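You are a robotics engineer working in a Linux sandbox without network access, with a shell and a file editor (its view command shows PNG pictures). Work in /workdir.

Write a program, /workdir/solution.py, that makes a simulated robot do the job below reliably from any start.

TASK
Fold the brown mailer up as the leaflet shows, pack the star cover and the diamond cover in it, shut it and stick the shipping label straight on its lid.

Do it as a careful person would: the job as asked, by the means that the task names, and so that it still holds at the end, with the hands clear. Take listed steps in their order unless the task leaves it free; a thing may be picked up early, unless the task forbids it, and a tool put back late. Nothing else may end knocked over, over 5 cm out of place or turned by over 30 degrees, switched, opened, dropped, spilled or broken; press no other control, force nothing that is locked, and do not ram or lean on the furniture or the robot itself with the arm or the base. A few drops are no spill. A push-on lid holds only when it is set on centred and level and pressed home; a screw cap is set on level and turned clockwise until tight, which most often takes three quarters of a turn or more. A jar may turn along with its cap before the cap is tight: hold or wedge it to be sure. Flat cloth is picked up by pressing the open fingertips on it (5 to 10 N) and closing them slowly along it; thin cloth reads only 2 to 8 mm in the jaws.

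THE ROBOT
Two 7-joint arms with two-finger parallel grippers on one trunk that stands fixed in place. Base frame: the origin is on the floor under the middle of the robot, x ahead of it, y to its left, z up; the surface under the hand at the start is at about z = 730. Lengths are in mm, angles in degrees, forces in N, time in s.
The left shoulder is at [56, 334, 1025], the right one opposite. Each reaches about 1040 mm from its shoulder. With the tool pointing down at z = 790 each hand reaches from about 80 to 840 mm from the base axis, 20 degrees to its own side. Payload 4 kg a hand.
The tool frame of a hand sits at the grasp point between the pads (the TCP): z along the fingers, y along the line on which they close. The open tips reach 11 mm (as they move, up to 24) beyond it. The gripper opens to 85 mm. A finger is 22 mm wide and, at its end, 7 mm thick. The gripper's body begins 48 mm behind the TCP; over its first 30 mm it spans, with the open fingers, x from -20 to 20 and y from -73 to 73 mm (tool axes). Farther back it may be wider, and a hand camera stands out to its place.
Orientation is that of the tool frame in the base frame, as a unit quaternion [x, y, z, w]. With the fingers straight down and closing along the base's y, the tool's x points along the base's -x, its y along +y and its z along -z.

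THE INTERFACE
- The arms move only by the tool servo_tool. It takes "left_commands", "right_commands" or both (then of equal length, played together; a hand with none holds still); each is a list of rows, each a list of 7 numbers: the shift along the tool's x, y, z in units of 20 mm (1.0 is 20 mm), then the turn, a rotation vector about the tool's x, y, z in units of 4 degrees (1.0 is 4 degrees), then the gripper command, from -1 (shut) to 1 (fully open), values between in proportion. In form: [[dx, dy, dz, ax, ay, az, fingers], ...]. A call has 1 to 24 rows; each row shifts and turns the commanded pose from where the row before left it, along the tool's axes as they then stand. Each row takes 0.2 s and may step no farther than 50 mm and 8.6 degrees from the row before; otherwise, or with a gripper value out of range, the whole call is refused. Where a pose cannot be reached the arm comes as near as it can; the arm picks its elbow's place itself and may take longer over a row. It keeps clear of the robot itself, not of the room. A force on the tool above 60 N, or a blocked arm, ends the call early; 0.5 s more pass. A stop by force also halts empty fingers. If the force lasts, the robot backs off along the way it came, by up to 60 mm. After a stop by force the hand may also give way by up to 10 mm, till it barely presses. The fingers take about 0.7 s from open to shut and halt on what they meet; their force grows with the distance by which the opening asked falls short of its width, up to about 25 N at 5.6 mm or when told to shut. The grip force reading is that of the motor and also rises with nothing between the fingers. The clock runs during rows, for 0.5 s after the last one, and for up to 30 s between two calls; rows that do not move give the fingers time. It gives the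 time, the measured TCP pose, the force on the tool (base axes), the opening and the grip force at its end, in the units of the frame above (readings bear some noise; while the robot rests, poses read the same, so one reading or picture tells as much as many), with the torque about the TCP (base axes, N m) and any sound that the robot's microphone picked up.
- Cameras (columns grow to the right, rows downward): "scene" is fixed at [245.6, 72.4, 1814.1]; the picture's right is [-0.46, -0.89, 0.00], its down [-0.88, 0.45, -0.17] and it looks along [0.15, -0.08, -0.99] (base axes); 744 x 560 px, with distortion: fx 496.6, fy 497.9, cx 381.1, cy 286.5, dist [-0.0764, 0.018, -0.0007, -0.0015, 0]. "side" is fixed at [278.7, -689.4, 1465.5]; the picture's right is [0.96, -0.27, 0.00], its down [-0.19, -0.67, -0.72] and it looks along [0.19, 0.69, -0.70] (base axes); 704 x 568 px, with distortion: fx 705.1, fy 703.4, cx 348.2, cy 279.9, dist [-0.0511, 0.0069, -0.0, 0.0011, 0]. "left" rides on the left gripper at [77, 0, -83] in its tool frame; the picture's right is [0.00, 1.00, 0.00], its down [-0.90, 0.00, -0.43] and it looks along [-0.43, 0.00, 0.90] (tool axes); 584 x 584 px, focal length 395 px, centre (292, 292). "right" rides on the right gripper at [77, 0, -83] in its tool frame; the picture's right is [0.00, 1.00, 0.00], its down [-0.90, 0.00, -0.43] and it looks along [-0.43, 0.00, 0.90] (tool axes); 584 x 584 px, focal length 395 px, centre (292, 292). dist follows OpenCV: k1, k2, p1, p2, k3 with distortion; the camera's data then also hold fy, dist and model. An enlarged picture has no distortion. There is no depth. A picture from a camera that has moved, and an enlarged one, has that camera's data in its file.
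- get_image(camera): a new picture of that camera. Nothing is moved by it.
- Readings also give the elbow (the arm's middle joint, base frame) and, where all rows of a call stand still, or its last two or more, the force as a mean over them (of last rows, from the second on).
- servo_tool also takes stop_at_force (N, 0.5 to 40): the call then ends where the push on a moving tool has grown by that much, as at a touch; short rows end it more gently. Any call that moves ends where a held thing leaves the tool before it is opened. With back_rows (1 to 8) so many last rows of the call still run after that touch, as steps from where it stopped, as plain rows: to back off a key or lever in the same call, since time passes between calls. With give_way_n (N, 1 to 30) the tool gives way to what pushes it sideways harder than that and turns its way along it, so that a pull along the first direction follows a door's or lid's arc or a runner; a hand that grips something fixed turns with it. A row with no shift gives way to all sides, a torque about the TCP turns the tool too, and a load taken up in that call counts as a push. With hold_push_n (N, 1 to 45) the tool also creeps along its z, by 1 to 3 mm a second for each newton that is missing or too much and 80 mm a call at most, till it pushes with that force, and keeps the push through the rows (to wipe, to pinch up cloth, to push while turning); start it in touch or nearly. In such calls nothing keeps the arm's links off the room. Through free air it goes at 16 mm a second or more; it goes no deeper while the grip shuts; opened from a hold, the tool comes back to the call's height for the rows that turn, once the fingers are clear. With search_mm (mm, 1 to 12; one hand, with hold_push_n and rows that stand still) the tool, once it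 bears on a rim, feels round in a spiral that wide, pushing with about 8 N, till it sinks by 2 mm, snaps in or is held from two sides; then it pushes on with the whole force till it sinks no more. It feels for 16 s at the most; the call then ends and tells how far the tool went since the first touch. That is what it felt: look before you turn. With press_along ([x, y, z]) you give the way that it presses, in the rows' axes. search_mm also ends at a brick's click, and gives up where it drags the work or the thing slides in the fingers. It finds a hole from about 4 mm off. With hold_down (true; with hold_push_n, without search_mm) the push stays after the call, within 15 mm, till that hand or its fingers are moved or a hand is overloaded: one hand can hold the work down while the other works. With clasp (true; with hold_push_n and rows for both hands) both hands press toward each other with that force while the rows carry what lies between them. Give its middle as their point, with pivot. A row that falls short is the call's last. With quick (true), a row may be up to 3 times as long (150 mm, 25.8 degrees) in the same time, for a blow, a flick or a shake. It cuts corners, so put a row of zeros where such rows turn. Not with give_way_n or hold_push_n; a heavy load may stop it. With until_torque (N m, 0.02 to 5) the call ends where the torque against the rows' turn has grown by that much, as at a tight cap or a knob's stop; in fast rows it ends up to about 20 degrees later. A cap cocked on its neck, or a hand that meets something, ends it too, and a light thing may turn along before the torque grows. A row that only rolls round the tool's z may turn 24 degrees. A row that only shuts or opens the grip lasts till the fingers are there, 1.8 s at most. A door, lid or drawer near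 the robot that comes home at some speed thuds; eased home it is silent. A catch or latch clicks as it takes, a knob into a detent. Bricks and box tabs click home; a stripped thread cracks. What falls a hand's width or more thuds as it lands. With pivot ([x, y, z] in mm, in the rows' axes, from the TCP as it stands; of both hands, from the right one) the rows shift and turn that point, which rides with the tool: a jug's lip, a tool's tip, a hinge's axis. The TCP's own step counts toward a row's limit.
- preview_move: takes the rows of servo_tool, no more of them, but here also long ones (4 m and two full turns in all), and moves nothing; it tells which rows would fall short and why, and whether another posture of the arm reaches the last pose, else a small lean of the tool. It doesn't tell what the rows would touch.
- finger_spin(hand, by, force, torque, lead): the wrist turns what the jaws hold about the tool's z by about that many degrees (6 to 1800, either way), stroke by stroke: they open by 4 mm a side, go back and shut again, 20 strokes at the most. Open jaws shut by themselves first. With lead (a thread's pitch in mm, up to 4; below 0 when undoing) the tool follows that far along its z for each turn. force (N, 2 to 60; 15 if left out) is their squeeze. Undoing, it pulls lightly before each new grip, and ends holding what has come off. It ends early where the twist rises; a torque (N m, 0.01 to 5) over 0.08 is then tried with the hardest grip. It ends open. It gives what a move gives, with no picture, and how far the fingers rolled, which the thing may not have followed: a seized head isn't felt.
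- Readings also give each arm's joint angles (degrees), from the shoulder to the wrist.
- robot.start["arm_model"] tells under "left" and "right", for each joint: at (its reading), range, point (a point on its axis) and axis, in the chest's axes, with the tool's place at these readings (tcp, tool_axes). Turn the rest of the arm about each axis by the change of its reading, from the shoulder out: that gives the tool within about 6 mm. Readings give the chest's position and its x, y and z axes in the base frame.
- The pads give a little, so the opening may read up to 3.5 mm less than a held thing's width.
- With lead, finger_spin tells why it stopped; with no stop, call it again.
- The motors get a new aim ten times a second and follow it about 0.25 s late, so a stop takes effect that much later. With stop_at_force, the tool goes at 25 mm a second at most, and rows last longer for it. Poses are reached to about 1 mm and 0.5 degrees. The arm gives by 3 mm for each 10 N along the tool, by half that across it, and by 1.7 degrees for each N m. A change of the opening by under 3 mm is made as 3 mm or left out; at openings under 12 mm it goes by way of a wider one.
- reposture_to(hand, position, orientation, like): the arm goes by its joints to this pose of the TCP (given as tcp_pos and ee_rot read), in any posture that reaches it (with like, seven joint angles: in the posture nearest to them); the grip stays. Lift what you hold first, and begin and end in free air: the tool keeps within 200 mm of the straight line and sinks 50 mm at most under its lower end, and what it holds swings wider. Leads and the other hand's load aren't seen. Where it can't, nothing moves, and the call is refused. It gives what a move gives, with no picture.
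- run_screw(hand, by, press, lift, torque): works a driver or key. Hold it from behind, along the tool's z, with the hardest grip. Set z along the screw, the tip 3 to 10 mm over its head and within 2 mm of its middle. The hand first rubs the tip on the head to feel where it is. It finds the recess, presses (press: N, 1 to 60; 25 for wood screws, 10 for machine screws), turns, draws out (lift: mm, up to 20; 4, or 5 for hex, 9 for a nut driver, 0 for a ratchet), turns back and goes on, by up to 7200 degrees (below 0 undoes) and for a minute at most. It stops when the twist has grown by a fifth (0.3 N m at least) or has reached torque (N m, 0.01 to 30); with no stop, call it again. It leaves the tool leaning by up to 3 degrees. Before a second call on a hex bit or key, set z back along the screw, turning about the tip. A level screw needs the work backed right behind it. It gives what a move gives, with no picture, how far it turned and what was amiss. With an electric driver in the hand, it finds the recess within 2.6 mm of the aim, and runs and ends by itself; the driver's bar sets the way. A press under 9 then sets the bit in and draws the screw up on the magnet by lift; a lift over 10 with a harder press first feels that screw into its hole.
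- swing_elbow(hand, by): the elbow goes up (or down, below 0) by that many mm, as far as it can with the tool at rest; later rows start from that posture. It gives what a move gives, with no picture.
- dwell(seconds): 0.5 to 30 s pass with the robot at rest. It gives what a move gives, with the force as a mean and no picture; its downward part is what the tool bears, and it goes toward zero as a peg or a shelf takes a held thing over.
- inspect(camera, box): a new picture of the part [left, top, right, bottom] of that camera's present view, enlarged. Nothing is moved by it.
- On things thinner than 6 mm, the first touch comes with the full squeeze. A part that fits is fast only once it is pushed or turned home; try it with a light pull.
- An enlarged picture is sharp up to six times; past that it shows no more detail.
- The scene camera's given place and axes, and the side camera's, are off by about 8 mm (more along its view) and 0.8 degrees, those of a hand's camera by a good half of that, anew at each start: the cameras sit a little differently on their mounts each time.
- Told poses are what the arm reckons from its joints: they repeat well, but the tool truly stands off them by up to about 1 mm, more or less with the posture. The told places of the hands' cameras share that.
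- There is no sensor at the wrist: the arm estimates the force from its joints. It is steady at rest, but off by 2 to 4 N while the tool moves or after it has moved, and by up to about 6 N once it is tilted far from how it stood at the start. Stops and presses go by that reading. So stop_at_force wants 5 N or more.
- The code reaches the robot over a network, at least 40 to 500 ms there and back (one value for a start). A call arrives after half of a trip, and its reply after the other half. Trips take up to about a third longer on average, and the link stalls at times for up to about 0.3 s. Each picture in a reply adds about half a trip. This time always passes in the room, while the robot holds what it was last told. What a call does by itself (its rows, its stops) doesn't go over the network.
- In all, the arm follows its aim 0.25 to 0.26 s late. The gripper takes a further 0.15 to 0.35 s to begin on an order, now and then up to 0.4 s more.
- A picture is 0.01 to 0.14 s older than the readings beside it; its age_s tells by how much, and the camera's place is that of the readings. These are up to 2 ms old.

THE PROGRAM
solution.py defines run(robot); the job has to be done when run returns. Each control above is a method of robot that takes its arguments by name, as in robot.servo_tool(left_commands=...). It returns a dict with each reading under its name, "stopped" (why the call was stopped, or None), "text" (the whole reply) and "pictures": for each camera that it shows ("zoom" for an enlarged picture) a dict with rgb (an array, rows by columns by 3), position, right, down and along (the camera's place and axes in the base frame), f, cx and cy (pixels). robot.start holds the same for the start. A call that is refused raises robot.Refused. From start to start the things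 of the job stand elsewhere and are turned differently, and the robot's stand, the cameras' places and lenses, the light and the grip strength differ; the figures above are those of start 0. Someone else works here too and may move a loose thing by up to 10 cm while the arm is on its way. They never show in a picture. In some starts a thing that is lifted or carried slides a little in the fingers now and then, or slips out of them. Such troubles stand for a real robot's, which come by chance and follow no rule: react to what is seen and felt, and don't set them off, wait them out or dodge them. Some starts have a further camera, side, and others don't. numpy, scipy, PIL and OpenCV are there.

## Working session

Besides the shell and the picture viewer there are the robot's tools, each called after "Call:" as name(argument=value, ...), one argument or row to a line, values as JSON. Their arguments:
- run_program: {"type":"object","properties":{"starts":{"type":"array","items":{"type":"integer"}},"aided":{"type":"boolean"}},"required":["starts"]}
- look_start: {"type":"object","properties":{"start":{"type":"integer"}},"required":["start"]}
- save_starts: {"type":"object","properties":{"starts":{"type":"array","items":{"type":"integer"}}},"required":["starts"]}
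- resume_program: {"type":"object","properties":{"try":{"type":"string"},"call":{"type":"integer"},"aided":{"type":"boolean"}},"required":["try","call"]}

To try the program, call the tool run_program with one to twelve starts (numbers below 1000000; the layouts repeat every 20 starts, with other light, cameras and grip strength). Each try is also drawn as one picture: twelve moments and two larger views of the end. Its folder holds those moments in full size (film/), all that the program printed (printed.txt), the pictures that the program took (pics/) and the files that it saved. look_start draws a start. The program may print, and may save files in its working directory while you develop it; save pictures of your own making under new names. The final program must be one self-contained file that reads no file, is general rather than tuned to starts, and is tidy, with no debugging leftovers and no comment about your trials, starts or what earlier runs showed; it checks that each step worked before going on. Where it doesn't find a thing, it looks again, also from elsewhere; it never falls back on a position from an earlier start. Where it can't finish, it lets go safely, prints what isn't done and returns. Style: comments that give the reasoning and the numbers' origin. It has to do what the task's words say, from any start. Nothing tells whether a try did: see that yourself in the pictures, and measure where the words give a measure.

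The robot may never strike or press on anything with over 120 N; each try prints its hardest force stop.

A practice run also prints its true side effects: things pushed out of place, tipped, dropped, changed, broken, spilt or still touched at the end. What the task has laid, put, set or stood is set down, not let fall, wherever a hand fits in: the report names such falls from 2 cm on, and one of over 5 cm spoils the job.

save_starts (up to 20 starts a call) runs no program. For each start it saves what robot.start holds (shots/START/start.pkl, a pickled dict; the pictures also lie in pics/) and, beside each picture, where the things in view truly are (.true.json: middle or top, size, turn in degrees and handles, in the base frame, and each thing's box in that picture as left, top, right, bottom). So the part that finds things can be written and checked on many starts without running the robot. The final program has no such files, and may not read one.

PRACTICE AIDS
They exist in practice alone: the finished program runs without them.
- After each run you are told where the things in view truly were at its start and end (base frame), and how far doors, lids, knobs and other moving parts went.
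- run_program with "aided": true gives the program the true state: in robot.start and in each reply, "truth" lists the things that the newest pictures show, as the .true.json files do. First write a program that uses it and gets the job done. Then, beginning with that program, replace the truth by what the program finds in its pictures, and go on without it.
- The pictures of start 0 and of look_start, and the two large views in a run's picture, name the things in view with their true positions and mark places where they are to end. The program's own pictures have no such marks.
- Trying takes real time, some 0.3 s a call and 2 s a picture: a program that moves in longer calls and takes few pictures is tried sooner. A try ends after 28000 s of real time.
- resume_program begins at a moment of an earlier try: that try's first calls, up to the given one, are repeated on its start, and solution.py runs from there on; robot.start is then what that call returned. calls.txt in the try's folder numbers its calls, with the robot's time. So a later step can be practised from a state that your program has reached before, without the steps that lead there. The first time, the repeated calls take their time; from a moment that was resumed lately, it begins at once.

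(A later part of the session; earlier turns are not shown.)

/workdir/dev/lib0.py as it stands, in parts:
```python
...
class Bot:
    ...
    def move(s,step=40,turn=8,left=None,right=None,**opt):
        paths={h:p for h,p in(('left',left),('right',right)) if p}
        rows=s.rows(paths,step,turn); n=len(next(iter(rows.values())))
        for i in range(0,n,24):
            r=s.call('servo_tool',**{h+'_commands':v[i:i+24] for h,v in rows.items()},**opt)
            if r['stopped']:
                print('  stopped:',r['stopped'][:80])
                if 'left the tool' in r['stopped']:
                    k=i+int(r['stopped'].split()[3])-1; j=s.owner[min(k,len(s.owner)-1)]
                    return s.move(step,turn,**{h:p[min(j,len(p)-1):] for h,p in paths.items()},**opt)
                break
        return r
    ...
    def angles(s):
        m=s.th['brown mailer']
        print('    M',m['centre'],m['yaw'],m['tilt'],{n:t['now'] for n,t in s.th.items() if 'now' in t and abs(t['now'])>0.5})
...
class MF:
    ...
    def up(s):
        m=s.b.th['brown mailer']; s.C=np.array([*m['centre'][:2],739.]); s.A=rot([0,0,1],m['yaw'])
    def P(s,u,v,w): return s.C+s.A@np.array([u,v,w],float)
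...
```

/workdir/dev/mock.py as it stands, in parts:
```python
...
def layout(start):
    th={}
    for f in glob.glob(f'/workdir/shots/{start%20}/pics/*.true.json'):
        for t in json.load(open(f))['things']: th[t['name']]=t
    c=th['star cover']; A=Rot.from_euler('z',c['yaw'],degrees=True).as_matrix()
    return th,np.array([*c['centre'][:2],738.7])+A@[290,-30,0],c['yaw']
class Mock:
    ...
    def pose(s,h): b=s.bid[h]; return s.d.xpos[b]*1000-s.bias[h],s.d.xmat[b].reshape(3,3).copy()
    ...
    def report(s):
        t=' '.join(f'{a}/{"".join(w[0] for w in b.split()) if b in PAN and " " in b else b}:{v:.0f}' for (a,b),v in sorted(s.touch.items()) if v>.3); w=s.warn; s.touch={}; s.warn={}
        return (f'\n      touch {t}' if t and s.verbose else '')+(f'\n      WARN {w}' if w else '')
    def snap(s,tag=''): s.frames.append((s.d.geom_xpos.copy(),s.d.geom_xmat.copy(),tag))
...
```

```bash
cd /workdir; cat dev/mock.py
```

```text
"""Rough local stand-in for the robot and mailer (own model, for path checks only)."""
import numpy as np, mujoco, pickle, json, glob, cv2
from scipy.spatial.transform import Rotation as Rot
from scipy.spatial import ConvexHull
T=1.45
def mir(p): return [(-u,v) for u,v in p]
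def flp(p): return [(u,-v) for u,v in p]
def sym(p): return p+mir(p)[::-1]
EAR=[(100,60.4),(148,60.4),(152.3,64.8),(152.3,102.2),(128,116.1),(100,117.9)]
WING=[(92,122.4),(101,123.6),(109,127.3),(119.5,134.8),(132.3,149.1),(145.8,169.6),(145.8,205.4),(92,225.3)]
def band(u0,u1,h0,h1): return [(u0,-h0),(u1,-h1),(u1,h1),(u0,h0)]
PAN={'floor':(None,None,None,band(-103.3,103.3,57.4,57.4)),
 'front wall':('floor',(0,-57.4),(-1,0),sym([(100,-57.4),(100,-120.4)])),
 'back wall':('floor',(0,57.4),(1,0),sym([(100,57.4),(100,120.4)])),
 'lid':('back wall',(0,120.4),(1,0),sym([(92,120.4),(92,231.9)])),
 'tuck flap':('lid',(0,231.9),(1,0),sym([(87.5,231.9),(87.5,267.6),(86,274.5),(81.6,281.2),(73.4,286.4),(66.5,287.8)]))}
for n,s in(('right',1),('left',-1)):
    f=(lambda p:p) if s>0 else mir
    PAN[n+' front ear']=('front wall',(s*100,-90),(0,-s),f(flp(EAR)))
    PAN[n+' back ear']=('back wall',(s*100,90),(0,-s),f(EAR))
    PAN[n+' lid wing']=('lid',(s*92,175),(0,-s),f(WING))
    PAN[n+' outer wall']=('floor',(s*103.3,0),(0,-s),f(band(103.3,166.3,58.4,58.6)))
    PAN[n+' wall top']=(n+' outer wall',(s*166.3,0),(0,-s),f(band(166.3,173.1,54.6,54.3)))
    PAN[n+' inner wall']=(n+' wall top',(s*173.1,0),(0,-s),f(band(173.1,233.3,54.3,51.5)))
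LEN={'front wall':200,'back wall':200,'lid':184,'tuck flap':175,'ear':58,'wing':103,'outer wall':115,'top':109,'inner wall':109}
def S(a): return ' '.join(f'{x/1000:.6f}' for x in np.ravel(a))
def ext(p,x0,x1=None): return [(s*(x0 if x1 is None else x1[i]),y,z) for i,(y,z) in enumerate(p) for s in(1,-1)]
def cyl(r,z0,z1,n=12): return [(r*np.cos(a),r*np.sin(a),z) for a in np.arange(n)*2*np.pi/n for z in(z0,z1)]
def box(x0,x1,y0,y1,z0,z1): return [(x,y,z) for x in(x0,x1) for y in(y0,y1) for z in(z0,z1)]
class Arm:
    def __init__(s,m,chest):
        s.at=np.radians(m['at']); s.lo,s.hi=np.radians(m['range']).T; s.pt=np.array(m['point'])+chest; s.ax=np.array(m['axis']); s.ax/=np.linalg.norm(s.ax,axis=1)[:,None]
        s.tcp=np.array(m['tcp'])+chest; s.R0=Rot.from_matrix(np.array(m['tool_axes']).T).as_matrix(); s.q=s.at.copy()
        s.K=[np.array([[0,-a[2],a[1]],[a[2],0,-a[0]],[-a[1],a[0],0]]) for a in s.ax]
    def fk(s,q):
        R=np.eye(3); t=np.zeros(3); P=[]; A=[]
        for i in range(7):
            P.append(R@s.pt[i]+t); A.append(R@s.ax[i]); d=q[i]-s.at[i]
            Q=np.eye(3)+np.sin(d)*s.K[i]+(1-np.cos(d))*s.K[i]@s.K[i]; t=t+R@(s.pt[i]-Q@s.pt[i]); R=R@Q
        return R@s.tcp+t,R@s.R0,np.array(P),np.array(A)
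    def ik(s,p,R,q=None,it=25):
        q=(s.q if q is None else q).copy()
        for k in range(it):
            p0,R0,P,A=s.fk(q); e=np.r_[(p-p0)/300,Rot.from_matrix(R@R0.T).as_rotvec()]
            if np.abs(e).max()<3e-4: break
            J=np.vstack([np.cross(A,p0-P).T/300,A.T]); free=np.ones(7)
            for _ in range(3):
                Jf=J*free; dq=Jf.T@np.linalg.solve(Jf@Jf.T+2e-3*np.eye(6),e)
                bad=((q<=s.lo+1e-6)&(dq<0))|((q>=s.hi-1e-6)&(dq>0))
                if not bad.any(): break
                free[bad]=0
            q=np.clip(q+dq*min(1,.2/np.abs(dq).max()),s.lo,s.hi)
        return q,np.linalg.norm(e[:3])*300,np.degrees(np.linalg.norm(e[3:]))
def segdist(a,b,c,d):
    t=np.linspace(0,1,15)[:,None]; A=a+(b-a)*t; B=c+(d-c)*t
    return np.sqrt(((A[:,None]-B[None])**2).sum(2).min())
def layout(start):
    th={}
    for f in glob.glob(f'/workdir/shots/{start%20}/pics/*.true.json'):
        for t in json.load(open(f))['things']: th[t['name']]=t
    c=th['star cover']; A=Rot.from_euler('z',c['yaw'],degrees=True).as_matrix()
    return th,np.array([*c['centre'][:2],738.7])+A@[290,-30,0],c['yaw']
class Mock:
    class Refused(Exception): pass
    def __init__(s,start=3,mu_card=.5,mu_side=.4,mu_pad=1.0,mu_board=.35,k=1.,keep=.6,seed=0,err=0.,verbose=True):
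        s.verbose=verbose; s.rng=np.random.default_rng(seed); s.keep=keep
        st=pickle.load(open(f'/workdir/shots/{start%20}/start.pkl','rb')); th,O,yaw=layout(start); s.O=O; s.yaw=yaw
        s.arm={h:Arm(st['arm_model'][h],np.array(st['chest position'])) for h in('left','right')}
        meshes=[]; s.verts={}
        def G(name,v,rgb,mu,pri,ct,ca,mass=None,extra=''):
            meshes.append(f'<mesh name="{name}" vertex="{S(v)}"/>')
            return f'<geom name="{name}" type="mesh" mesh="{name}" rgba="{rgb} 1" friction="{mu} 0.004 0.0001" priority="{pri}" contype="{ct}" conaffinity="{ca}" '+(f'mass="{mass}"' if mass else 'density="170"')+f' {extra}/>'
        def panel(n):
            par,pv,ax,poly=PAN[n]; x=''
            if par:
                L=[v for kk,v in LEN.items() if n.endswith(kk)][0]; kk=.42*L/200*k
                x+=f'<joint name="{n}" pos="{S([*pv,0])}" axis="{ax[0]} {ax[1]} 0" range="-60 115" stiffness="{kk}" damping="{kk*.02}" armature="3e-5" solreflimit=".004 1" solimplimit=".95 .99 .001"/>'
            polys=[poly]
            if n=='floor':
                polys=[band(-94.4,94.4,57.4,57.4)]
                for sg in(1,-1):
                    polys+=[band(sg*98.9,sg*103.3,57.4,57.4)]+[[(sg*94.4,a),(sg*98.9,a),(sg*98.9,b),(sg*94.4,b)] for a,b in((-57.4,-42),(-18,18),(42,57.4))]
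            for i,p in enumerate(polys): x+=G(n+('' if i==0 else f'#{i}'),[(u,v,w) for u,v in p for w in(-T,T)],'.72 .53 .3',mu_card,0,1,15)
            if n.endswith('inner wall'):
                sg=np.sign(pv[0])
                for v in(-30,30): x+=f'<body pos="{S([sg*235.2,v,0])}"><joint type="slide" axis="{sg} 0 0" range="-.003 0" stiffness="500" damping="3" armature=".01"/><geom name="{n} tab#{v}" type="capsule" fromto="0 -.008 0 0 .008 0" size=".0008" mass=".0002" friction=".2" priority="1" contype="1" conaffinity="1"/></body>'
            for c in PAN:
                if PAN[c][0]==n: x+=f'<body name="{c}">{panel(c)}</body>'
            return x
        def hand(h,ct,ca):
            c=h[0].upper()+'.'; g=lambda n,v,rgb='.25 .25 .25',mu=mu_side,mass=.01,extra='':G(c+n,v,rgb,mu,2,ct,ca,mass,extra)
            x='<freejoint/><inertial pos="0 0 0" mass="2" diaginertia=".02 .02 .02"/>'
            x+=g('palm',ext([(22,-49),(43,-85),(37,-108),(-37,-108),(-43,-85),(-22,-49)],13))+g('base',cyl(38,-165,-104))+g('wrist',cyl(42,-340,-165),'.9 .9 .9')
            x+=g('block',box(-56,-32,-16,16,-125,-86))+g('cam',np.array(box(-14,14,-14,14,-28,0))@Rot.from_euler('y',-25.5,degrees=True).as_matrix().T+[77,0,-85])+g('vision',box(36,72,-46,46,-172,-148),'.9 .9 .9')
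            for sg in(1,-1):
                t='+' if sg>0 else '-'; M=lambda v:np.array(v)*[1,sg,1]
                x+=f'<body name="{c}link{t}" pos="{S([0,sg*13.2,-77.5])}" gravcomp="1"><joint name="{c}a{t}" axis="{-sg} 0 0" armature=".002" damping=".25"/>'+g('link'+t,ext([(-6,-5),(6,-5),(6,62),(-6,62)],0,[19.5,19.5,14,14]))
                x+=f'<body pos="0 0 .0575" gravcomp="1"><joint name="{c}b{t}" axis="{-sg} 0 0" armature=".002"/>'
                x+=g('pad'+t,M(box(-10,10,-7.7,-6,7,42.5)+box(-9,9,-7,-6,44,44.5)),'.1 .1 .1',mu_pad,extra='condim="4"')+g('finger'+t,M(box(-11,11,-6.2,-.7,7,44.5)),'.55 .55 .55')
                x+=g('follower'+t,M(ext([(-6,0),(-1,38),(4.5,38),(5.5,33),(24,-5),(18,-12.5),(-4,-5)],0,[13,7,7,7,13,13,13])))+'</body></body>'
                x+=f'<body name="{c}coupler{t}" pos="0 {sg*.06} -.08" euler="1 0 0" gravcomp="1">'+g('coupler'+t,box(-16,16,-6,6,-5,54))+'</body>'
            return f'<body name="{h}" gravcomp="1" pos="{S(st[h+"_tcp_pos"])}" quat="{" ".join(map(str,np.roll(st[h+"_ee_rot"],1)))}">{x}</body>'
        W=lambda n,v,rgb:G(n,v,rgb,mu_board,1,8,7)
        m=th['brown mailer']
        world=f'<body pos="{S(O)}" euler="0 0 {yaw}">'+W('board',box(-450,450,-140,310,-8.7,0),'.93 .93 .9')+W('table',box(-800,800,-150,620,-40,-8.7),'.9 .85 .6')+W('feeder',box(275,395,2,120,0,74),'.2 .22 .25')+W('label',box(285,385,-22,70,74.5,75),'1 1 1')+W('leaflet',[(u,v,w) for u in(-235,235) for v,w in((352,-9),(560,230),(600,-9))],'.8 .85 .9')+'</body>'
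        world+=W('plate',box(-150,150,-480,480,720,740),'.2 .2 .2')+W('mast',np.array(cyl(25,740,1700))+[-10,0,0],'.2 .2 .2')
        world+=f'<body name="floor" pos="{S([*m["centre"][:2],738.7+T])}" euler="0 0 {m["yaw"]}"><freejoint/>{panel("floor")}</body>'
        for n in('star cover','diamond cover'):
            world+=f'<body name="{n}" pos="{S([*th[n]["centre"][:2],748.3])}" euler="0 0 {th[n]["yaw"]}"><freejoint/>'+G(n,box(-27,27,-80,80,-9.5,9.5),'.3 .4 .7',.6,0,1,15,.06)+'</body>'
        world+=hand('left',2,13)+hand('right',4,11)
        eq=''.join(f'<joint joint1="{c}.b{t}" joint2="{c}.a{t}" polycoef="0 -1 0 0 0" solref=".004 1" solimp=".99 .999 .001"/>' for c in'LR' for t in'+-')+''.join(f'<joint joint1="{c}.a+" joint2="{c}.a-" solref=".004 1" solimp=".99 .999 .001"/>' for c in'LR')
        s.m=mujoco.MjModel.from_xml_string(f'<mujoco><option timestep=".002" integrator="implicitfast" cone="elliptic" impratio="10"/><default><geom solref=".004 1" solimp=".95 .99 .001"/></default><asset>{"".join(meshes)}</asset><worldbody>{world}</worldbody><equality>{eq}</equality></mujoco>')
        s.d=mujoco.MjData(s.m); s.names=[n for n in PAN if n!='floor']; s.qa=np.array([s.m.joint(n).qposadr[0] for n in s.names])
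        s.cmd={h:(np.array(st[h+'_tcp_pos']),Rot.from_quat(st[h+'_ee_rot']).as_matrix()) for h in s.arm}; s.aim={h:[s.cmd[h][0].copy(),np.roll(st[h+'_ee_rot'],1)] for h in s.arm}
        s.bias={h:s.rng.normal(0,err,3) for h in s.arm}
        s.g={h:85. for h in s.arm}; s.ga=dict(s.g); s.bid={h:s.m.body(h).id for h in s.arm}
        for c in'LR':
            for t in'+-': s.d.joint(f'{c}.a{t}').qpos=np.arcsin(37/57.5); s.d.joint(f'{c}.b{t}').qpos=-np.arcsin(37/57.5)
        s.gn=[s.m.geom(i).name.split('#')[0] for i in range(s.m.ngeom)]
        s.touch={}; s.warn={}; s.frames=[]; s.hull={}; s.qlog=[]; s.film=None
        mujoco.mj_forward(s.m,s.d); s.run(.2); s.start=dict(st); s.start.update(s.reply())
    def pose(s,h): b=s.bid[h]; return s.d.xpos[b]*1000-s.bias[h],s.d.xmat[b].reshape(3,3).copy()
    def width(s,h): return 2*(5.5+57.5*np.sin(s.d.joint(h[0].upper()+'.a+').qpos[0]))
    def force(s,h):
        p,R=s.pose(h); return -R@(np.array([5.5,5.5,2.8])*(R.T@(s.aim[h][0]-p)))
    def run(s,t,goal=None):
        n=int(round(t/.01)); c0=dict(s.cmd); d=s.d; m=s.m; e=np.zeros(3); Q={}
        for h in s.arm:
            q0=np.roll(Rot.from_matrix(c0[h][1]).as_quat(),1); q1=np.roll(Rot.from_matrix((goal or c0).get(h,c0[h])[1]).as_quat(),1)
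            q0*=np.sign(q0@s.aim[h][1]); q1*=np.sign(q1@q0); Q[h]=(q0,q1,(goal or c0).get(h,c0[h])[0])
            c=h[0].upper(); a=d.joint(c+'.a+').qpos[0]; F=np.array([13.2+57.5*np.sin(a)+18,-77.5+57.5*np.cos(a)-6.5]); dr=(np.arcsin(37/57.5)-a)
            Dp=np.array([30.6+31.5*np.cos(dr)+3.76*np.sin(dr),-83.5+31.5*np.sin(dr)-3.76*np.cos(dr)])+[1.5,-2]; an=np.arctan2(*(F-Dp))
            for sg,tt in((1,'+'),(-1,'-')):
                b=m.body(f'{c}.coupler{tt}'); b.pos[:]=[0,sg*Dp[0]/1000,Dp[1]/1000]; b.quat[:]=[np.cos(an/2),-sg*np.sin(an/2),0,0]
        for i in range(n):
            f=(i+1)/n
            for h in s.arm:
                q0,q1,p1=Q[h]; A=s.aim[h]; A[0]+=(c0[h][0]+(p1-c0[h][0])*f-A[0])*.1; A[1]=A[1]+(q0+(q1-q0)*f-A[1])*.1; A[1]/=np.sqrt(A[1]@A[1])
                b=s.bid[h]; v=m.body_dofadr[b]; mujoco.mju_subQuat(e,A[1],d.xquat[b])
                d.qfrc_applied[v:v+3]=-s.force(h); d.qfrc_applied[v+3:v+6]=34*e; m.dof_damping[v:v+3]=200; m.dof_damping[v+3:v+6]=1.6
                s.ga[h]+=np.clip(s.g[h]-s.ga[h],-1.2,1.2); j=d.joint(h[0].upper()+'.a+'); w=2*(5.5+57.5*np.sin(j.qpos[0]))
                j.qfrc_applied[0]=np.clip((s.ga[h]-w)*8,-25,25)*.115-max(0,w-85.3)*2+max(0,-w)*2
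            mujoco.mj_step(m,d,5)
            q=d.qpos[s.qa]; r=m.qpos_spring[s.qa]; Y=np.radians(15)
            r=np.clip(r,s.keep*(q-Y),np.maximum(q+Y,0)); r+=np.where(q-r>Y,np.maximum(s.keep*q-r,0)*.01/6,0); m.qpos_spring[s.qa]=r
            if i%5==4:
                ff=np.zeros(6); acc={}
                for kk,(g1,g2) in enumerate(d.contact.geom):
                    a,b=s.gn[g1],s.gn[g2]
                    if a[1]=='.' or b[1]=='.':
                        mujoco.mj_contactForce(m,d,kk,ff); key=(a,b) if a[1]=='.' else (b,a); acc[key]=acc.get(key,0)+ff[0]
                for key,v in acc.items(): s.touch[key]=max(s.touch.get(key,0),v)
        if goal: s.cmd.update(goal)
        if s.film is not None: s.film.append((s.d.geom_xpos.copy(),s.d.geom_xmat.copy(),f'{s.d.time:.1f}'))
    def kin(s,goal):
        for h,(p,R) in goal.items():
            a=s.arm[h]; a.q,ep,er=a.ik(p,R)
            if ep>2 or er>1: s.warn[h+' SHORT']=f'{ep:.0f}mm {er:.0f}deg q={np.degrees(a.q).round()}'
        P={h:s.arm[h].fk(s.arm[h].q)[2] for h in s.arm}; L,R=P['left'],P['right']
        s.qlog.append((s.d.time,np.degrees(s.arm['left'].q),np.degrees(s.arm['right'].q)))
        dd=min(segdist(L[i],L[j],R[k],R[l]) for i,j in((3,5),(5,6)) for k,l in((3,5),(5,6)))
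        if dd<115: s.warn['ARMS CLOSE']=min(round(dd),s.warn.get('ARMS CLOSE',999))
        for h in P:
            z=min(P[h][3][2],P[h][5][2])
            if z<800: s.warn[h+' LOW']=round(z)
        if np.linalg.norm(s.cmd['left'][0]-s.cmd['right'][0])<300:
            ids=[[i for i,n in enumerate(s.gn) if n[:2]==c and n[2:6] in('base','bloc','cam','visi','coup','foll','wris')] for c in('L.','R.')]
            dd,i,j=min((mujoco.mj_geomDistance(s.m,s.d,i,j,.03,None),i,j) for i in ids[0] for j in ids[1])
            if dd<.02 and dd*1000<s.warn.get('HANDS CLOSE',(99,))[0]: s.warn['HANDS CLOSE']=(round(dd*1000),s.gn[i],s.gn[j])
    def truth(s):
        out=[]
        for n,b in(('brown mailer','floor'),('star cover',)*2,('diamond cover',)*2):
            B=s.d.body(b); R=B.xmat.reshape(3,3)
            out.append(dict(name=n,centre=(B.xpos*1000).round(1).tolist(),yaw=round(float(np.degrees(np.arctan2(R[1,0],R[0,0]))),1),tilt=round(float(np.degrees(np.arccos(min(1,R[2,2])))))))
        out+=[dict(name='brown mailer '+n,now=round(float(np.degrees(q)),1)) for n,q in zip(s.names,s.d.qpos[s.qa])]
        A=Rot.from_euler('z',s.yaw,degrees=True).as_matrix()
        return out+[dict(name='white work board',centre=(s.O+A@[0,85,-4.5]).tolist(),yaw=s.yaw),dict(name='shipping label',centre=(s.O+A@[335,24,75]).tolist(),yaw=s.yaw)]
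    def reply(s,stopped=None):
        r=dict(stopped=stopped,text='',time_s=s.d.time,truth=s.truth())
        for h in s.arm:
            p,R=s.pose(h); r.update({h+'_tcp_pos':p.round(1).tolist(),h+'_ee_rot':Rot.from_matrix(R).as_quat().tolist(),h+'_contact_force':s.force(h).round(1).tolist(),h+'_gripper_width':round(max(0,s.width(h)),1),h+'_joint angles':np.degrees(s.arm[h].q).round(1).tolist()})
        return r
    def servo_tool(s,left_commands=None,right_commands=None,stop_at_force=None):
        rows={h:r for h,r in(('left',left_commands),('right',right_commands)) if r}; n=len(next(iter(rows.values()))); assert n<=24; F0={h:s.force(h) for h in rows}
        for i in range(n):
            goal={}
            for h in rows:
                r=np.array(rows[h][i],float); assert np.linalg.norm(r[:3])<=2.5 and (np.linalg.norm(r[3:6])<=2.15 or (abs(r[5])<=6 and not r[:5].any())) and abs(r[6])<=1,r
                p,R=s.cmd[h]; goal[h]=(p+R@r[:3]*20,R@Rot.from_rotvec(np.radians(r[3:6]*4)).as_matrix()); s.g[h]=(r[6]+1)*42.5-(3 if r[6]==-1 else 0)
            s.kin(goal); s.run(.2,goal)
            for h in rows:
                F=s.force(h)
                if np.linalg.norm(F)>110 or (stop_at_force and np.linalg.norm(F-F0[h])>stop_at_force+3):
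                    s.cmd[h]=s.pose(h); s.run(.5); return s.reply(f'stopped in row {i+1} ({h} hand): the force on the tool '+('changed by as much as was asked' if stop_at_force else 'passed its limit'))
        s.run(.5); return s.reply()
    def reposture_to(s,hand,position,orientation,like=None):
        a=s.arm[hand]; R=Rot.from_quat(orientation).as_matrix(); a.q,_,_=a.ik(np.array(position),R,np.radians(like) if like is not None else None,200); g={hand:(np.array(position,float),R)}
        s.kin(g); s.run(3,g); s.run(.5); return s.reply()
    def dwell(s,seconds): s.run(seconds); return s.reply()
    def get_image(s,camera): return dict(text='',truth=s.truth(),pictures={})
    def inspect(s,camera,box): return dict(text='',truth=s.truth(),pictures={})
    def report(s):
        t=' '.join(f'{a}/{"".join(w[0] for w in b.split()) if b in PAN and " " in b else b}:{v:.0f}' for (a,b),v in sorted(s.touch.items()) if v>.3); w=s.warn; s.touch={}; s.warn={}
        return (f'\n      touch {t}' if t and s.verbose else '')+(f'\n      WARN {w}' if w else '')
    def snap(s,tag=''): s.frames.append((s.d.geom_xpos.copy(),s.d.geom_xmat.copy(),tag))
    def draw(s,fr,az=30,el=30,half=200,at=(0,20,70),size=440):
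        X,Rm,tag=fr; A=Rot.from_euler('z',s.yaw+az,degrees=True).as_matrix(); c=s.O+Rot.from_euler('z',s.yaw,degrees=True).apply(at); e=np.radians(el)
        V=np.array([A[:,0],-(A[:,1]*np.sin(e)+A[:,2]*np.cos(e)),A[:,1]*np.cos(e)-A[:,2]*np.sin(e)]); k=size/2/half
        im=np.full((size,size,3),235,np.uint8); Z=np.full((size,size),1e9); ID=np.zeros((size,size),int); yy,xx=np.mgrid[:size,:size]
        for g in range(s.m.ngeom):
            if s.m.geom_type[g]!=7 or s.gn[g]=='mast': continue
            if g not in s.hull:
                i=s.m.geom_dataid[g]; v=s.m.mesh_vert[s.m.mesh_vertadr[i]:][:s.m.mesh_vertnum[i]].astype(float); H=ConvexHull(v); s.hull[g]=(v,H.simplices,H.equations[:,:3])
            v,F,N=s.hull[g]; R=Rm[g].reshape(3,3); P=((v@R.T+X[g])*1000-c)@V.T*k+[size/2,size/2,0]; N=N@R.T@V.T
            for f,n in zip(F,N):
                if n[2]>-1e-3: continue
                t=P[f]; x0,y0=np.clip(np.floor(t[:,:2].min(0)),0,size).astype(int); x1,y1=np.clip(np.ceil(t[:,:2].max(0))+1,0,size).astype(int)
                if x1<=x0 or y1<=y0: continue
                mk=np.zeros((y1-y0,x1-x0),np.uint8); cv2.fillConvexPoly(mk,((t[:,:2]-[x0,y0])*16).round().astype(np.int32),1,8,4); sl=np.s_[y0:y1,x0:x1]
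                z=np.clip(t[0,2]-(n[0]*(xx[sl]-t[0,0])+n[1]*(yy[sl]-t[0,1]))/n[2],t[:,2].min(),t[:,2].max()); ok=(mk>0)&(z<Z[sl])
                Z[sl][ok]=z[ok]; ID[sl][ok]=g+1; im[sl][ok]=np.clip(s.m.geom_rgba[g,2::-1]*255*(.7+.35*(n@[-.4,-.65,-.65])),0,255)
        ed=(ID!=np.roll(ID,1,0))|(ID!=np.roll(ID,1,1)); im[ed]=im[ed]//2
        cv2.putText(im,tag,(3,14),0,.5,(0,0,255),1); return im
    def sheet(s,frames=None,cols=4,path='/tmp/a.png',**k):
        ims=[s.draw(f,**k) for f in (frames or s.frames)]; ims+=[ims[0]*0]*(-len(ims)%cols if len(ims)>cols else 0)
        cv2.imwrite(path,np.vstack([np.hstack(ims[i:i+cols]) for i in range(0,len(ims),cols)]))
    def save(s): return dict(q=s.d.qpos.copy(),r=s.m.qpos_spring.copy(),t=s.d.time,cmd=s.cmd,aim=s.aim,g=s.g,ga=s.ga,aq={h:a.q for h,a in s.arm.items()})
    def load(s,z):
        s.d.qpos[:]=z['q']; s.d.qvel[:]=0; s.m.qpos_spring[:]=z['r']; s.d.time=z['t']; s.cmd,s.aim,s.g,s.ga=z['cmd'],z['aim'],z['g'],z['ga']
        for h in s.arm: s.arm[h].q=z['aq'][h]
        mujoco.mj_forward(s.m,s.d); s.run(.1); s.start.update(s.reply())
if __name__=='__main__':
    import time; r=Mock(3); t=time.time(); r.servo_tool(right_commands=[[0,0,1,0,0,0,-1]]*8); print(time.time()-t,r.d.time,r.reply()['right_tcp_pos'],r.width('right'),r.report()); r.snap('a'); r.sheet(half=450,size=700)
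```

View /workdir/start0/pics/000_side.png

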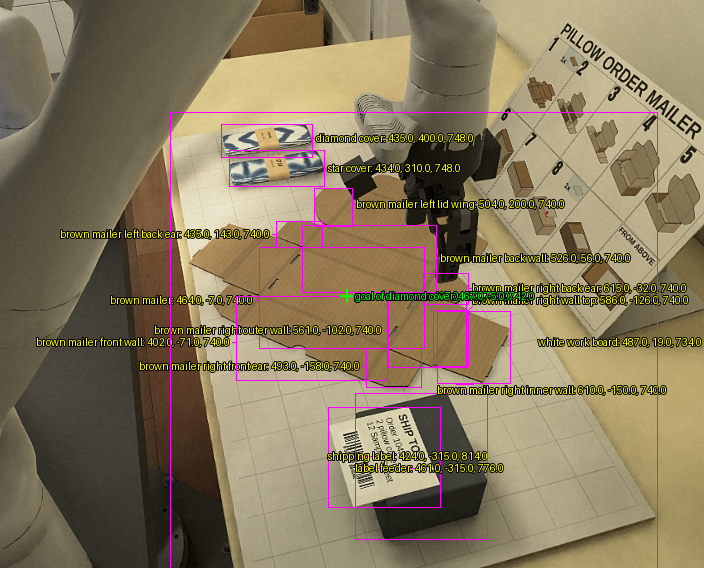

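```bash
cd /workdir; cat dev/e1.py; cat dev/mk.sh dev/mont.py; ls pics runs/002_start3 runs/002_start3/pics runs/013_start10
```

```text
def run(robot):
    b=Bot(robot); M=MF(b); P,D=M.P,M.D
    R0=frame(D(0,0,-1),x=D(0,-1,0))
    b.move(left=[(P(-400,0,250),R0)],right=[(P(400,0,250),R0)])
    pics=[]
    for u,v,h in((0,80,260),(170,0,95),(90,-80,95),(90,110,95),(90,220,95),(-170,0,95)):
        pics.append(b.zoom('scene',P(u,v,3),h)['pictures']['zoom'])
    pickle.dump((pics,M.C,M.A),open('tiles.pkl','wb'))
    def look(target,R,dist,boxes):
        cam=target-R@np.array([-.43,0,.9])*dist
        b.move(right=[(cam-R@[77,0,-83],R)]); b.still('right',2)
        for bx in boxes: b.call('inspect',camera='right',box=bx)
    look(P(235,-28,2),R0,140,[[242,242,342,342]])
    look(P(96,-28,2),R0,140,[[242,242,342,342]])
    b.move(right=[(P(200,0,200),R0)])
    b.zoom('side',P(335,20,60),80)
    R=frame(D(.75,.35,-.55),x=D(0,0,1))
    b.move(right=[(P(450,100,300),R0)])
    R=frame(D(.85,0,-.5),x=D(0,-1,0))
    b.move(left=[(P(100,-20,150),R),(P(170,-20,55),R)])
    b.call('get_image',camera='left')
#!/bin/bash
cd /workdir/dev; cat "$@" > ../solution.py; python3 -m py_compile ../solution.py
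import sys,glob
from PIL import Image,ImageDraw
# usage: mont.py cols width files...
cols=int(sys.argv[1]); W=int(sys.argv[2]); fs=sys.argv[3:]
ims=[Image.open(f).convert('RGB') for f in fs]
ims=[i.resize((W,int(i.height*W/i.width)),Image.LANCZOS) for i in ims]
H=max(i.height for i in ims)
M=Image.new('RGB',(W*min(cols,len(ims)),H*((len(ims)+cols-1)//cols)))
for k,i in enumerate(ims):
    ImageDraw.Draw(i).text((4,4),'/'.join(fs[k].split('/')[-3::2]),fill=(255,0,0)); M.paste(i,((k%cols)*W,(k//cols)*H))
M.save('/tmp/a.png')
pics:

runs/002_start3:
calls.txt
film
film.png
pics
printed.txt
solution.py

runs/002_start3/pics:
000_left.json
000_left.png
000_right.json
000_right.png
000_scene.json
000_scene.png
000_side.json
000_side.png
001_zoom.json
001_zoom.png
002_zoom.json
002_zoom.png
003_zoom.json
003_zoom.png
004_zoom.json
004_zoom.png
005_zoom.json
005_zoom.png
006_zoom.json
006_zoom.png
007_zoom.json
007_zoom.png
008_zoom.json
008_zoom.png
009_zoom.json
009_zoom.png
010_zoom.json
010_zoom.png

runs/013_start10:
calls.txt
film
film.png
log.txt
pics
printed.txt
solution.py
tiles.pkl
```

```bash
cd /workdir; python3 dev/mont.py 4 350 runs/002_start3/pics/0{01,02,03,04,05,06,07,08,09,10}_zoom.png; cp /tmp/a.png /tmp/b.png; python3 dev/mont.py 1 900 dev/blank.png
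```

```text
(no output)
```

View /tmp/b.png

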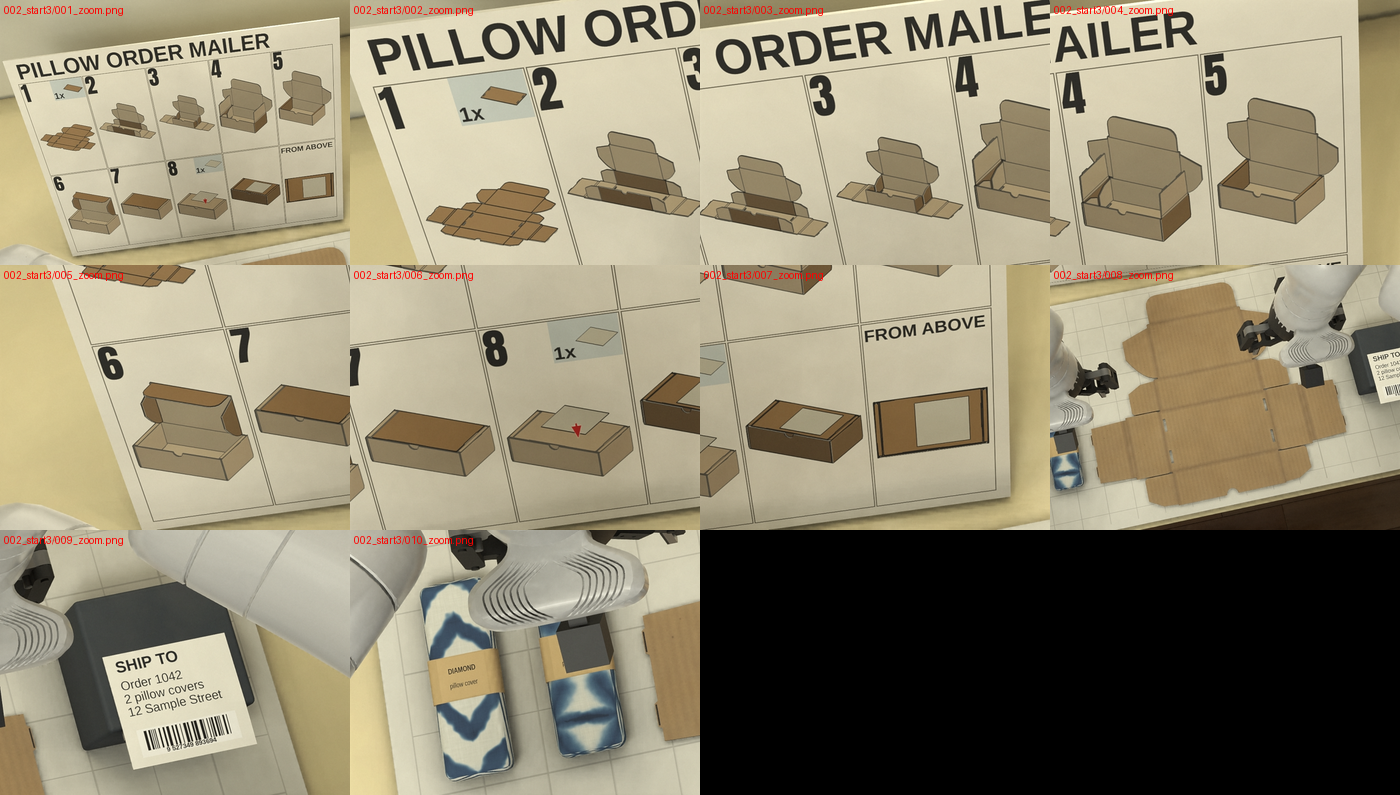

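View /tmp/a.png

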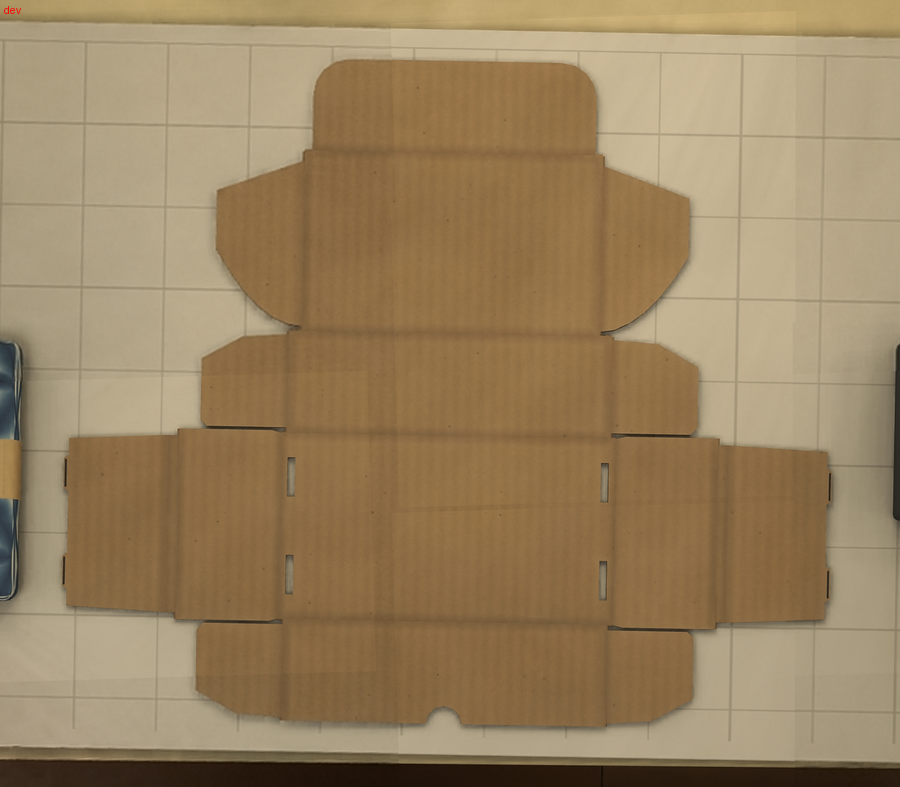

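```bash
cd /workdir/dev; cat > a_base.py <<'EOF'
from collections import namedtuple

import cv2
import numpy as np
from scipy.spatial.transform import Rotation

HANDS = ("left", "right")
SIDE = {"left": -1, "right": 1}          # sign of u on each hand's own side
OTHER = {"left": "right", "right": "left"}
UP = np.array([0.0, 0.0, 1.0])


class Trouble(Exception):
    """A step did not work; the message says what was seen or felt."""


# ---------------------------------------------------------------- geometry

def sin(degrees):
    return np.sin(np.radians(degrees))


def cos(degrees):
    return np.cos(np.radians(degrees))


def wrap(degrees):
    return (degrees + 180.0) % 360.0 - 180.0


def unit(vector):
    vector = np.asarray(vector, float)
    return vector / np.linalg.norm(vector)


def turn(axis, degrees):
    return Rotation.from_rotvec(unit(axis) * np.radians(degrees)).as_matrix()


def turn_vector(matrix):
    return np.degrees(Rotation.from_matrix(matrix).as_rotvec())


def from_turn_vector(vector):
    return Rotation.from_rotvec(np.radians(vector)).as_matrix()


class Place:
    """Level axes on the board: u to the right, v away from the robot, w up."""

    def __init__(self, origin, yaw):
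        self.origin = np.array(origin, float)
        self.yaw = wrap(yaw)
        self.axes = turn(UP, yaw)

    def point(self, u, v, w):
        return self.origin + self.axes @ [u, v, w]

    def way(self, u, v, w):
        return self.axes @ unit([u, v, w])

    def local(self, point):
        return (np.asarray(point) - self.origin) @ self.axes

    def shifted(self, u, v, w=0.0):
        return Place(self.point(u, v, w), self.yaw)

    def tool(self, fingers, camera):
        """Tool axes with the fingers along one direction, the camera toward another."""
        z = self.way(*fingers)
        y = unit(np.cross(z, self.way(*camera)))
        return np.column_stack([np.cross(y, z), y, z])


# ---------------------------------------------------------------- the hands

FAST, SLOW, CREEP = 40.0, 12.0, 4.0      # mm a row: free air, near things, in touch
OPEN, SHUT = 85.0, 0.0
FINGER_HALF_WIDTH, FINGER_THICKNESS = 11.0, 7.0
DOWN = np.diag([-1.0, 1.0, -1.0])        # fingers down, camera toward the robot

Pose = namedtuple("Pose", "tcp axes grip step")


def tip_reach(grip):
    """How far the tips stand beyond the TCP: they swing on 57.5 mm links,
    from 11 mm when open to 24 mm when shut."""
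    return np.sqrt(57.5 ** 2 - (grip / 2 - 5.5) ** 2) - 33.0


def tips_at(point, axes, grip, step=FAST, across=(0.0, 0.0)):
    """The pose that puts the spot `across` (tool x, y) of the tips' plane on a point."""
    return Pose(point - axes @ [*across, tip_reach(grip)], axes, grip, step)


def moved(pose, shift, step=None, grip=None):
    return Pose(pose.tcp + shift, pose.axes, pose.grip if grip is None else grip,
                step or pose.step)


def lean_and_roll(hand, axes):
    """Split tool axes into a lean from the vertical and a roll.

    The wrist's stop lies where the camera points about 37 degrees outward of
    the robot, so the roll is counted from there and no path turns through it.
    """
    normal = np.cross(-UP, axes[:, 2])
    angle = np.degrees(np.arctan2(np.linalg.norm(normal), -axes[2, 2]))
    lean = normal * angle / max(np.linalg.norm(normal), 1e-9)
    level = from_turn_vector(lean).T @ axes @ DOWN
    inward = -SIDE[hand] * np.degrees(np.arctan2(level[1, 0], level[0, 0]))
    return np.array([lean[0], lean[1], (inward + 37.0) % 360.0 - 37.0])


def tool_axes(hand, angles):
    return from_turn_vector([*angles[:2], 0.0]) @ turn(UP, -SIDE[hand] * angles[2]) @ DOWN


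class Hands:
    """Plays paths of poses on both arms and keeps track of what they were told."""

    def __init__(self, robot):
        self.robot = robot
        self.reading = robot.start
        self.heard = ""
        self.told = {}
        for hand in HANDS:
            width = self.width(hand)
            self.told[hand] = Pose(*self.measured(hand), min(width, OPEN) * (width > 12), FAST)

    def call(self, control, **arguments):
        reply = getattr(self.robot, control)(**arguments)
        if "left_tcp_pos" in reply:
            self.reading = reply
        self.heard += reply["text"]
        return reply

    def measured(self, hand):
        return (np.array(self.reading[hand + "_tcp_pos"], float),
                Rotation.from_quat(self.reading[hand + "_ee_rot"]).as_matrix())

    def width(self, hand):
        return self.reading[hand + "_gripper_width"]

    def force(self, hand):
        return np.array(self.reading[hand + "_contact_force"], float)

    def _restart(self, hand, grip=None):
        told = self.told[hand]
        self.told[hand] = Pose(*self.measured(hand), told.grip if grip is None else grip, told.step)

    def _divide(self, paths):
        """Cut the paths into rows; both hands reach their n-th poses together."""
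        rows, last = [], {hand: self.told[hand] for hand in paths}
        for leg in range(max(map(len, paths.values()))):
            goal = {hand: path[min(leg, len(path) - 1)] for hand, path in paths.items()}
            begin = {hand: lean_and_roll(hand, last[hand].axes) for hand in paths}
            swing = {hand: lean_and_roll(hand, goal[hand].axes) - begin[hand] for hand in paths}
            count = int(np.ceil(max(
                max(np.linalg.norm(goal[hand].tcp - last[hand].tcp) / goal[hand].step,
                    np.linalg.norm(swing[hand]) / 7.0, 1.0) for hand in paths) - 1e-6))
            for part in np.arange(1, count + 1) / count:
                rows.append((leg, {hand: goal[hand]._replace(
                    tcp=last[hand].tcp + part * (goal[hand].tcp - last[hand].tcp),
                    axes=tool_axes(hand, begin[hand] + part * swing[hand])) for hand in paths}))
            last = goal
        return rows

    def move(self, stop_at_force=None, **paths):
        """Play a list of poses for one hand or both. True if a wanted touch ended it."""
        options = {"stop_at_force": stop_at_force} if stop_at_force else {}
        rows = self._divide(paths)
        while rows:
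            batch, rows = rows[:24], rows[24:]
            commands = {}
            for hand in paths:
                poses = [self.told[hand]] + [row[hand] for _, row in batch]
                commands[hand + "_commands"] = [
                    [*map(float, (new.tcp - old.tcp) @ old.axes / 20.0),
                     *map(float, turn_vector(old.axes.T @ new.axes) / 4.0),
                     float(2.0 * new.grip / OPEN - 1.0)] for old, new in zip(poses, poses[1:])]
            reply = self.call("servo_tool", **commands, **options)
            self.told.update(batch[-1][1])
            stopped = reply["stopped"]
            if not stopped and "out of reach" not in reply["text"]:
                continue
            # After a stop the robot counts its rows from where the hands stand.
            numbers = [int(word) for word in (stopped or "").split()[:5] if word.isdigit()]
            leg, row = batch[min(numbers[0], len(batch)) - 1 if numbers else -1]
            for hand in paths:
                self._restart(hand, row[hand].grip)
            if stopped and "left the tool" in stopped:
                # Card that springs off a finger reads like a lost load: go on.
                paths = {hand: path[min(leg, len(path) - 1):] for hand, path in paths.items()}
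                rows = self._divide(paths)
            elif stopped and stop_at_force:
                return True
            else:
                raise Trouble(stopped or "a hand could not reach its pose")
        return False

    def grip(self, hand, opening):
        """Open or shut the fingers where they are and give the width that they reach."""
        self.move(**{hand: [self.told[hand]._replace(grip=opening)] * 2})
        return self.width(hand)

    def wait(self, seconds):
        self.call("dwell", seconds=seconds)
EOF
cat > dbg.py <<'EOF'


# ---- development only
np.set_printoptions(precision=1,suppress=True,linewidth=200)
import builtins, traceback, pickle
MOCK=globals().get('MOCK',False)
_log=None if MOCK else open('log.txt','w')
def print(*a):
    if MOCK: builtins.print(*a)
    else: _log.write(' '.join(str(x) for x in a)+'\n'); _log.flush()
TH={}; NC=[0]; _call=Hands.call; HH=[]
def _note(r):
    for t in r.get('truth',[]) or []: TH[t['name'].replace('brown mailer ','')]=t
def _c(s,control,**k):
    r=_call(s,control,**k); NC[0]+=1; _note(r)
    if r.get('stopped') and 'stop_at_force' not in k: print('  stopped:',r['stopped'][:150])
    for l in r['text'].split('\n'):
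        if any(w in l for w in('reach','sound','heard','clear','click')): print('  !',NC[0],l[:220])
    return r
Hands.call=_c
_init=Hands.__init__
def _i(s,robot): _init(s,robot); _note(robot.start); HH[:]=[s]
Hands.__init__=_i
def astr():
    m=TH.get('brown mailer')
    if not m: return ''
    return f"M{[round(x) for x in m['centre']]} {m['yaw']} t{m['tilt']} "+' '.join(''.join(w[0] for w in n.split())+f"={t['now']:.0f}" for n,t in sorted(TH.items()) if 'now' in t and abs(t['now'])>0.9)
def show(tag,hs=HANDS,snap=True):
    s=HH[0]
    print(f"[{NC[0]} {s.reading['time_s']:.0f}s]",tag,*[f"{h[0]}:d{s.measured(h)[0]-s.told[h].tcp} F{s.force(h).round().astype(int)} w{s.width(h):.1f}" for h in hs],astr(),s.robot.report() if MOCK else '')
    if MOCK and snap: s.robot.snap(tag)
def true_place(name='brown mailer'):
    m=TH[name]; return Place([*m['centre'][:2],738.7],m['yaw'])
CAMS={}
def zoom(cam,p,half):
    if MOCK: return
    s=HH[0]
    if cam not in CAMS: CAMS[cam]=s.robot.start['pictures'][cam] if cam in s.robot.start.get('pictures',{}) else s.call('get_image',camera=cam)['pictures'][cam]
    c=CAMS[cam]; d=np.array(p)-c['position']; z=d@c['along']; u=c['cx']+c['f']*(d@c['right'])/z; v=c['cy']+c['f']*(d@c['down'])/z; k=c['f']*half/z
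    H,W=c['rgb'].shape[:2]
    return s.call('inspect',camera=cam,box=[int(max(0,u-k*1.3)),int(max(0,v-k)),int(min(W,u+k*1.3)),int(min(H,v+k))])
R1=('right',); L1=('left',)
EOF
cat > e1.py <<'EOF'
def run(robot):
    H=Hands(robot); M=true_place(); P=M.point
    RL=M.tool((sin(20),0,-cos(20)),(1,0,0))
    def RR(t): return M.tool((0,sin(t),-cos(t)),(-1,0,0))
    def pad(v,w,t,step,g=OPEN):
        R=RR(t); sg=np.sign(R[:,1]@M.way(0,-1,0)); return tips_at(P(55,v,w),R,g,step,(0,sg*g/2))
    H.move(left=[tips_at(P(-60,0,40),RL,OPEN,FAST,(-11,0))],right=[pad(-130,30,4,FAST)])
    H.move(left=[tips_at(P(-60,0,3)+RL[:,2]*6-UP*4,RL,OPEN,SLOW,(-11,0))],right=[pad(-130,5,4,SLOW)]); show('hold')
    H.move(right=[pad(-130,-2,4,CREEP)]); show('board',R1)
    for t,w0,push in((4,-1,1.5),(4,-1,2.5),(4,1,2),(3,-1,2),(8,-1,2),(15,0,2)):
        H.move(right=[pad(-130,6,t,SLOW),pad(-130,w0,t,CREEP),pad(-120.4+push,w0,t,CREEP)]); show(f't{t} w{w0} p{push}',R1)
        H.move(right=[pad(-120.4+push+1.2,12,t,CREEP)]); show('   up',R1)
        H.move(right=[pad(-135,12,t,SLOW)])
EOF
./mk.sh a_base.py dbg.py e1.py; cd ..; python3 - <<'EOF'
import sys; sys.path.insert(0,'dev')
from mock import layout
for s in range(20):
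    th,O,y=layout(s); print(s,O.round(),y,th['brown mailer']['centre'],th['brown mailer']['yaw'],end=' | ')
EOF
```

```text
0 [404.  20. 739.] -90.0 [464.0, -7.0, 740.0] -44.0 | 1 [495.  68. 739.] -90.0 [497.0, 68.0, 740.0] -90.0 | 2 [349.   9. 739.] -90.0 [349.0, 9.0, 740.0] -90.0 | 3 [447. -30. 739.] -90.0 [447.0, -30.0, 740.0] -90.0 | 4 [ 498. -166.  739.] -91.0 [499.0, -167.0, 740.0] -91.0 | 5 [ 452. -143.  739.] -90.0 [545.0, -111.0, 740.0] 145.0 | 6 [ 451. -106.  739.] -90.0 [451.0, -106.0, 740.0] -90.0 | 7 [555.  -1. 739.] -90.0 [554.0, -1.0, 740.0] -90.0 | 8 [446. -65. 739.] -90.0 [444.0, -65.0, 740.0] -90.0 | 9 [ 493. -130.  739.] -90.0 [493.0, -130.0, 740.0] -90.0 | 10 [446. -41. 739.] -90.0 [444.0, -40.0, 740.0] -90.0 | 11 [443. -80. 739.] -90.0 [443.0, -80.0, 740.0] -90.0 | 12 [395.  74. 739.] -90.0 [395.0, 74.0, 740.0] -90.0 | 13 [397. -22. 739.] -89.0 [397.0, -23.0, 740.0] -89.0 | 14 [396.   6. 739.] -89.0 [394.0, 6.0, 740.0] -89.0 | 15 [439.  15. 739.] -90.0 [441.0, 15.0, 740.0] -90.0 | 16 [540. -26. 739.] -90.0 [539.0, -26.0, 740.0] -90.0 | 17 [391.  61. 739.] -90.0 [409.0, 63.0, 740.0] -113.0 | 18 [394. -45. 739.] -90.0 [392.0, -45.0, 740.0] -90.0 | 19 [390.  37. 739.] -90.0 [390.0, 37.0, 740.0] -90.0 | 
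```

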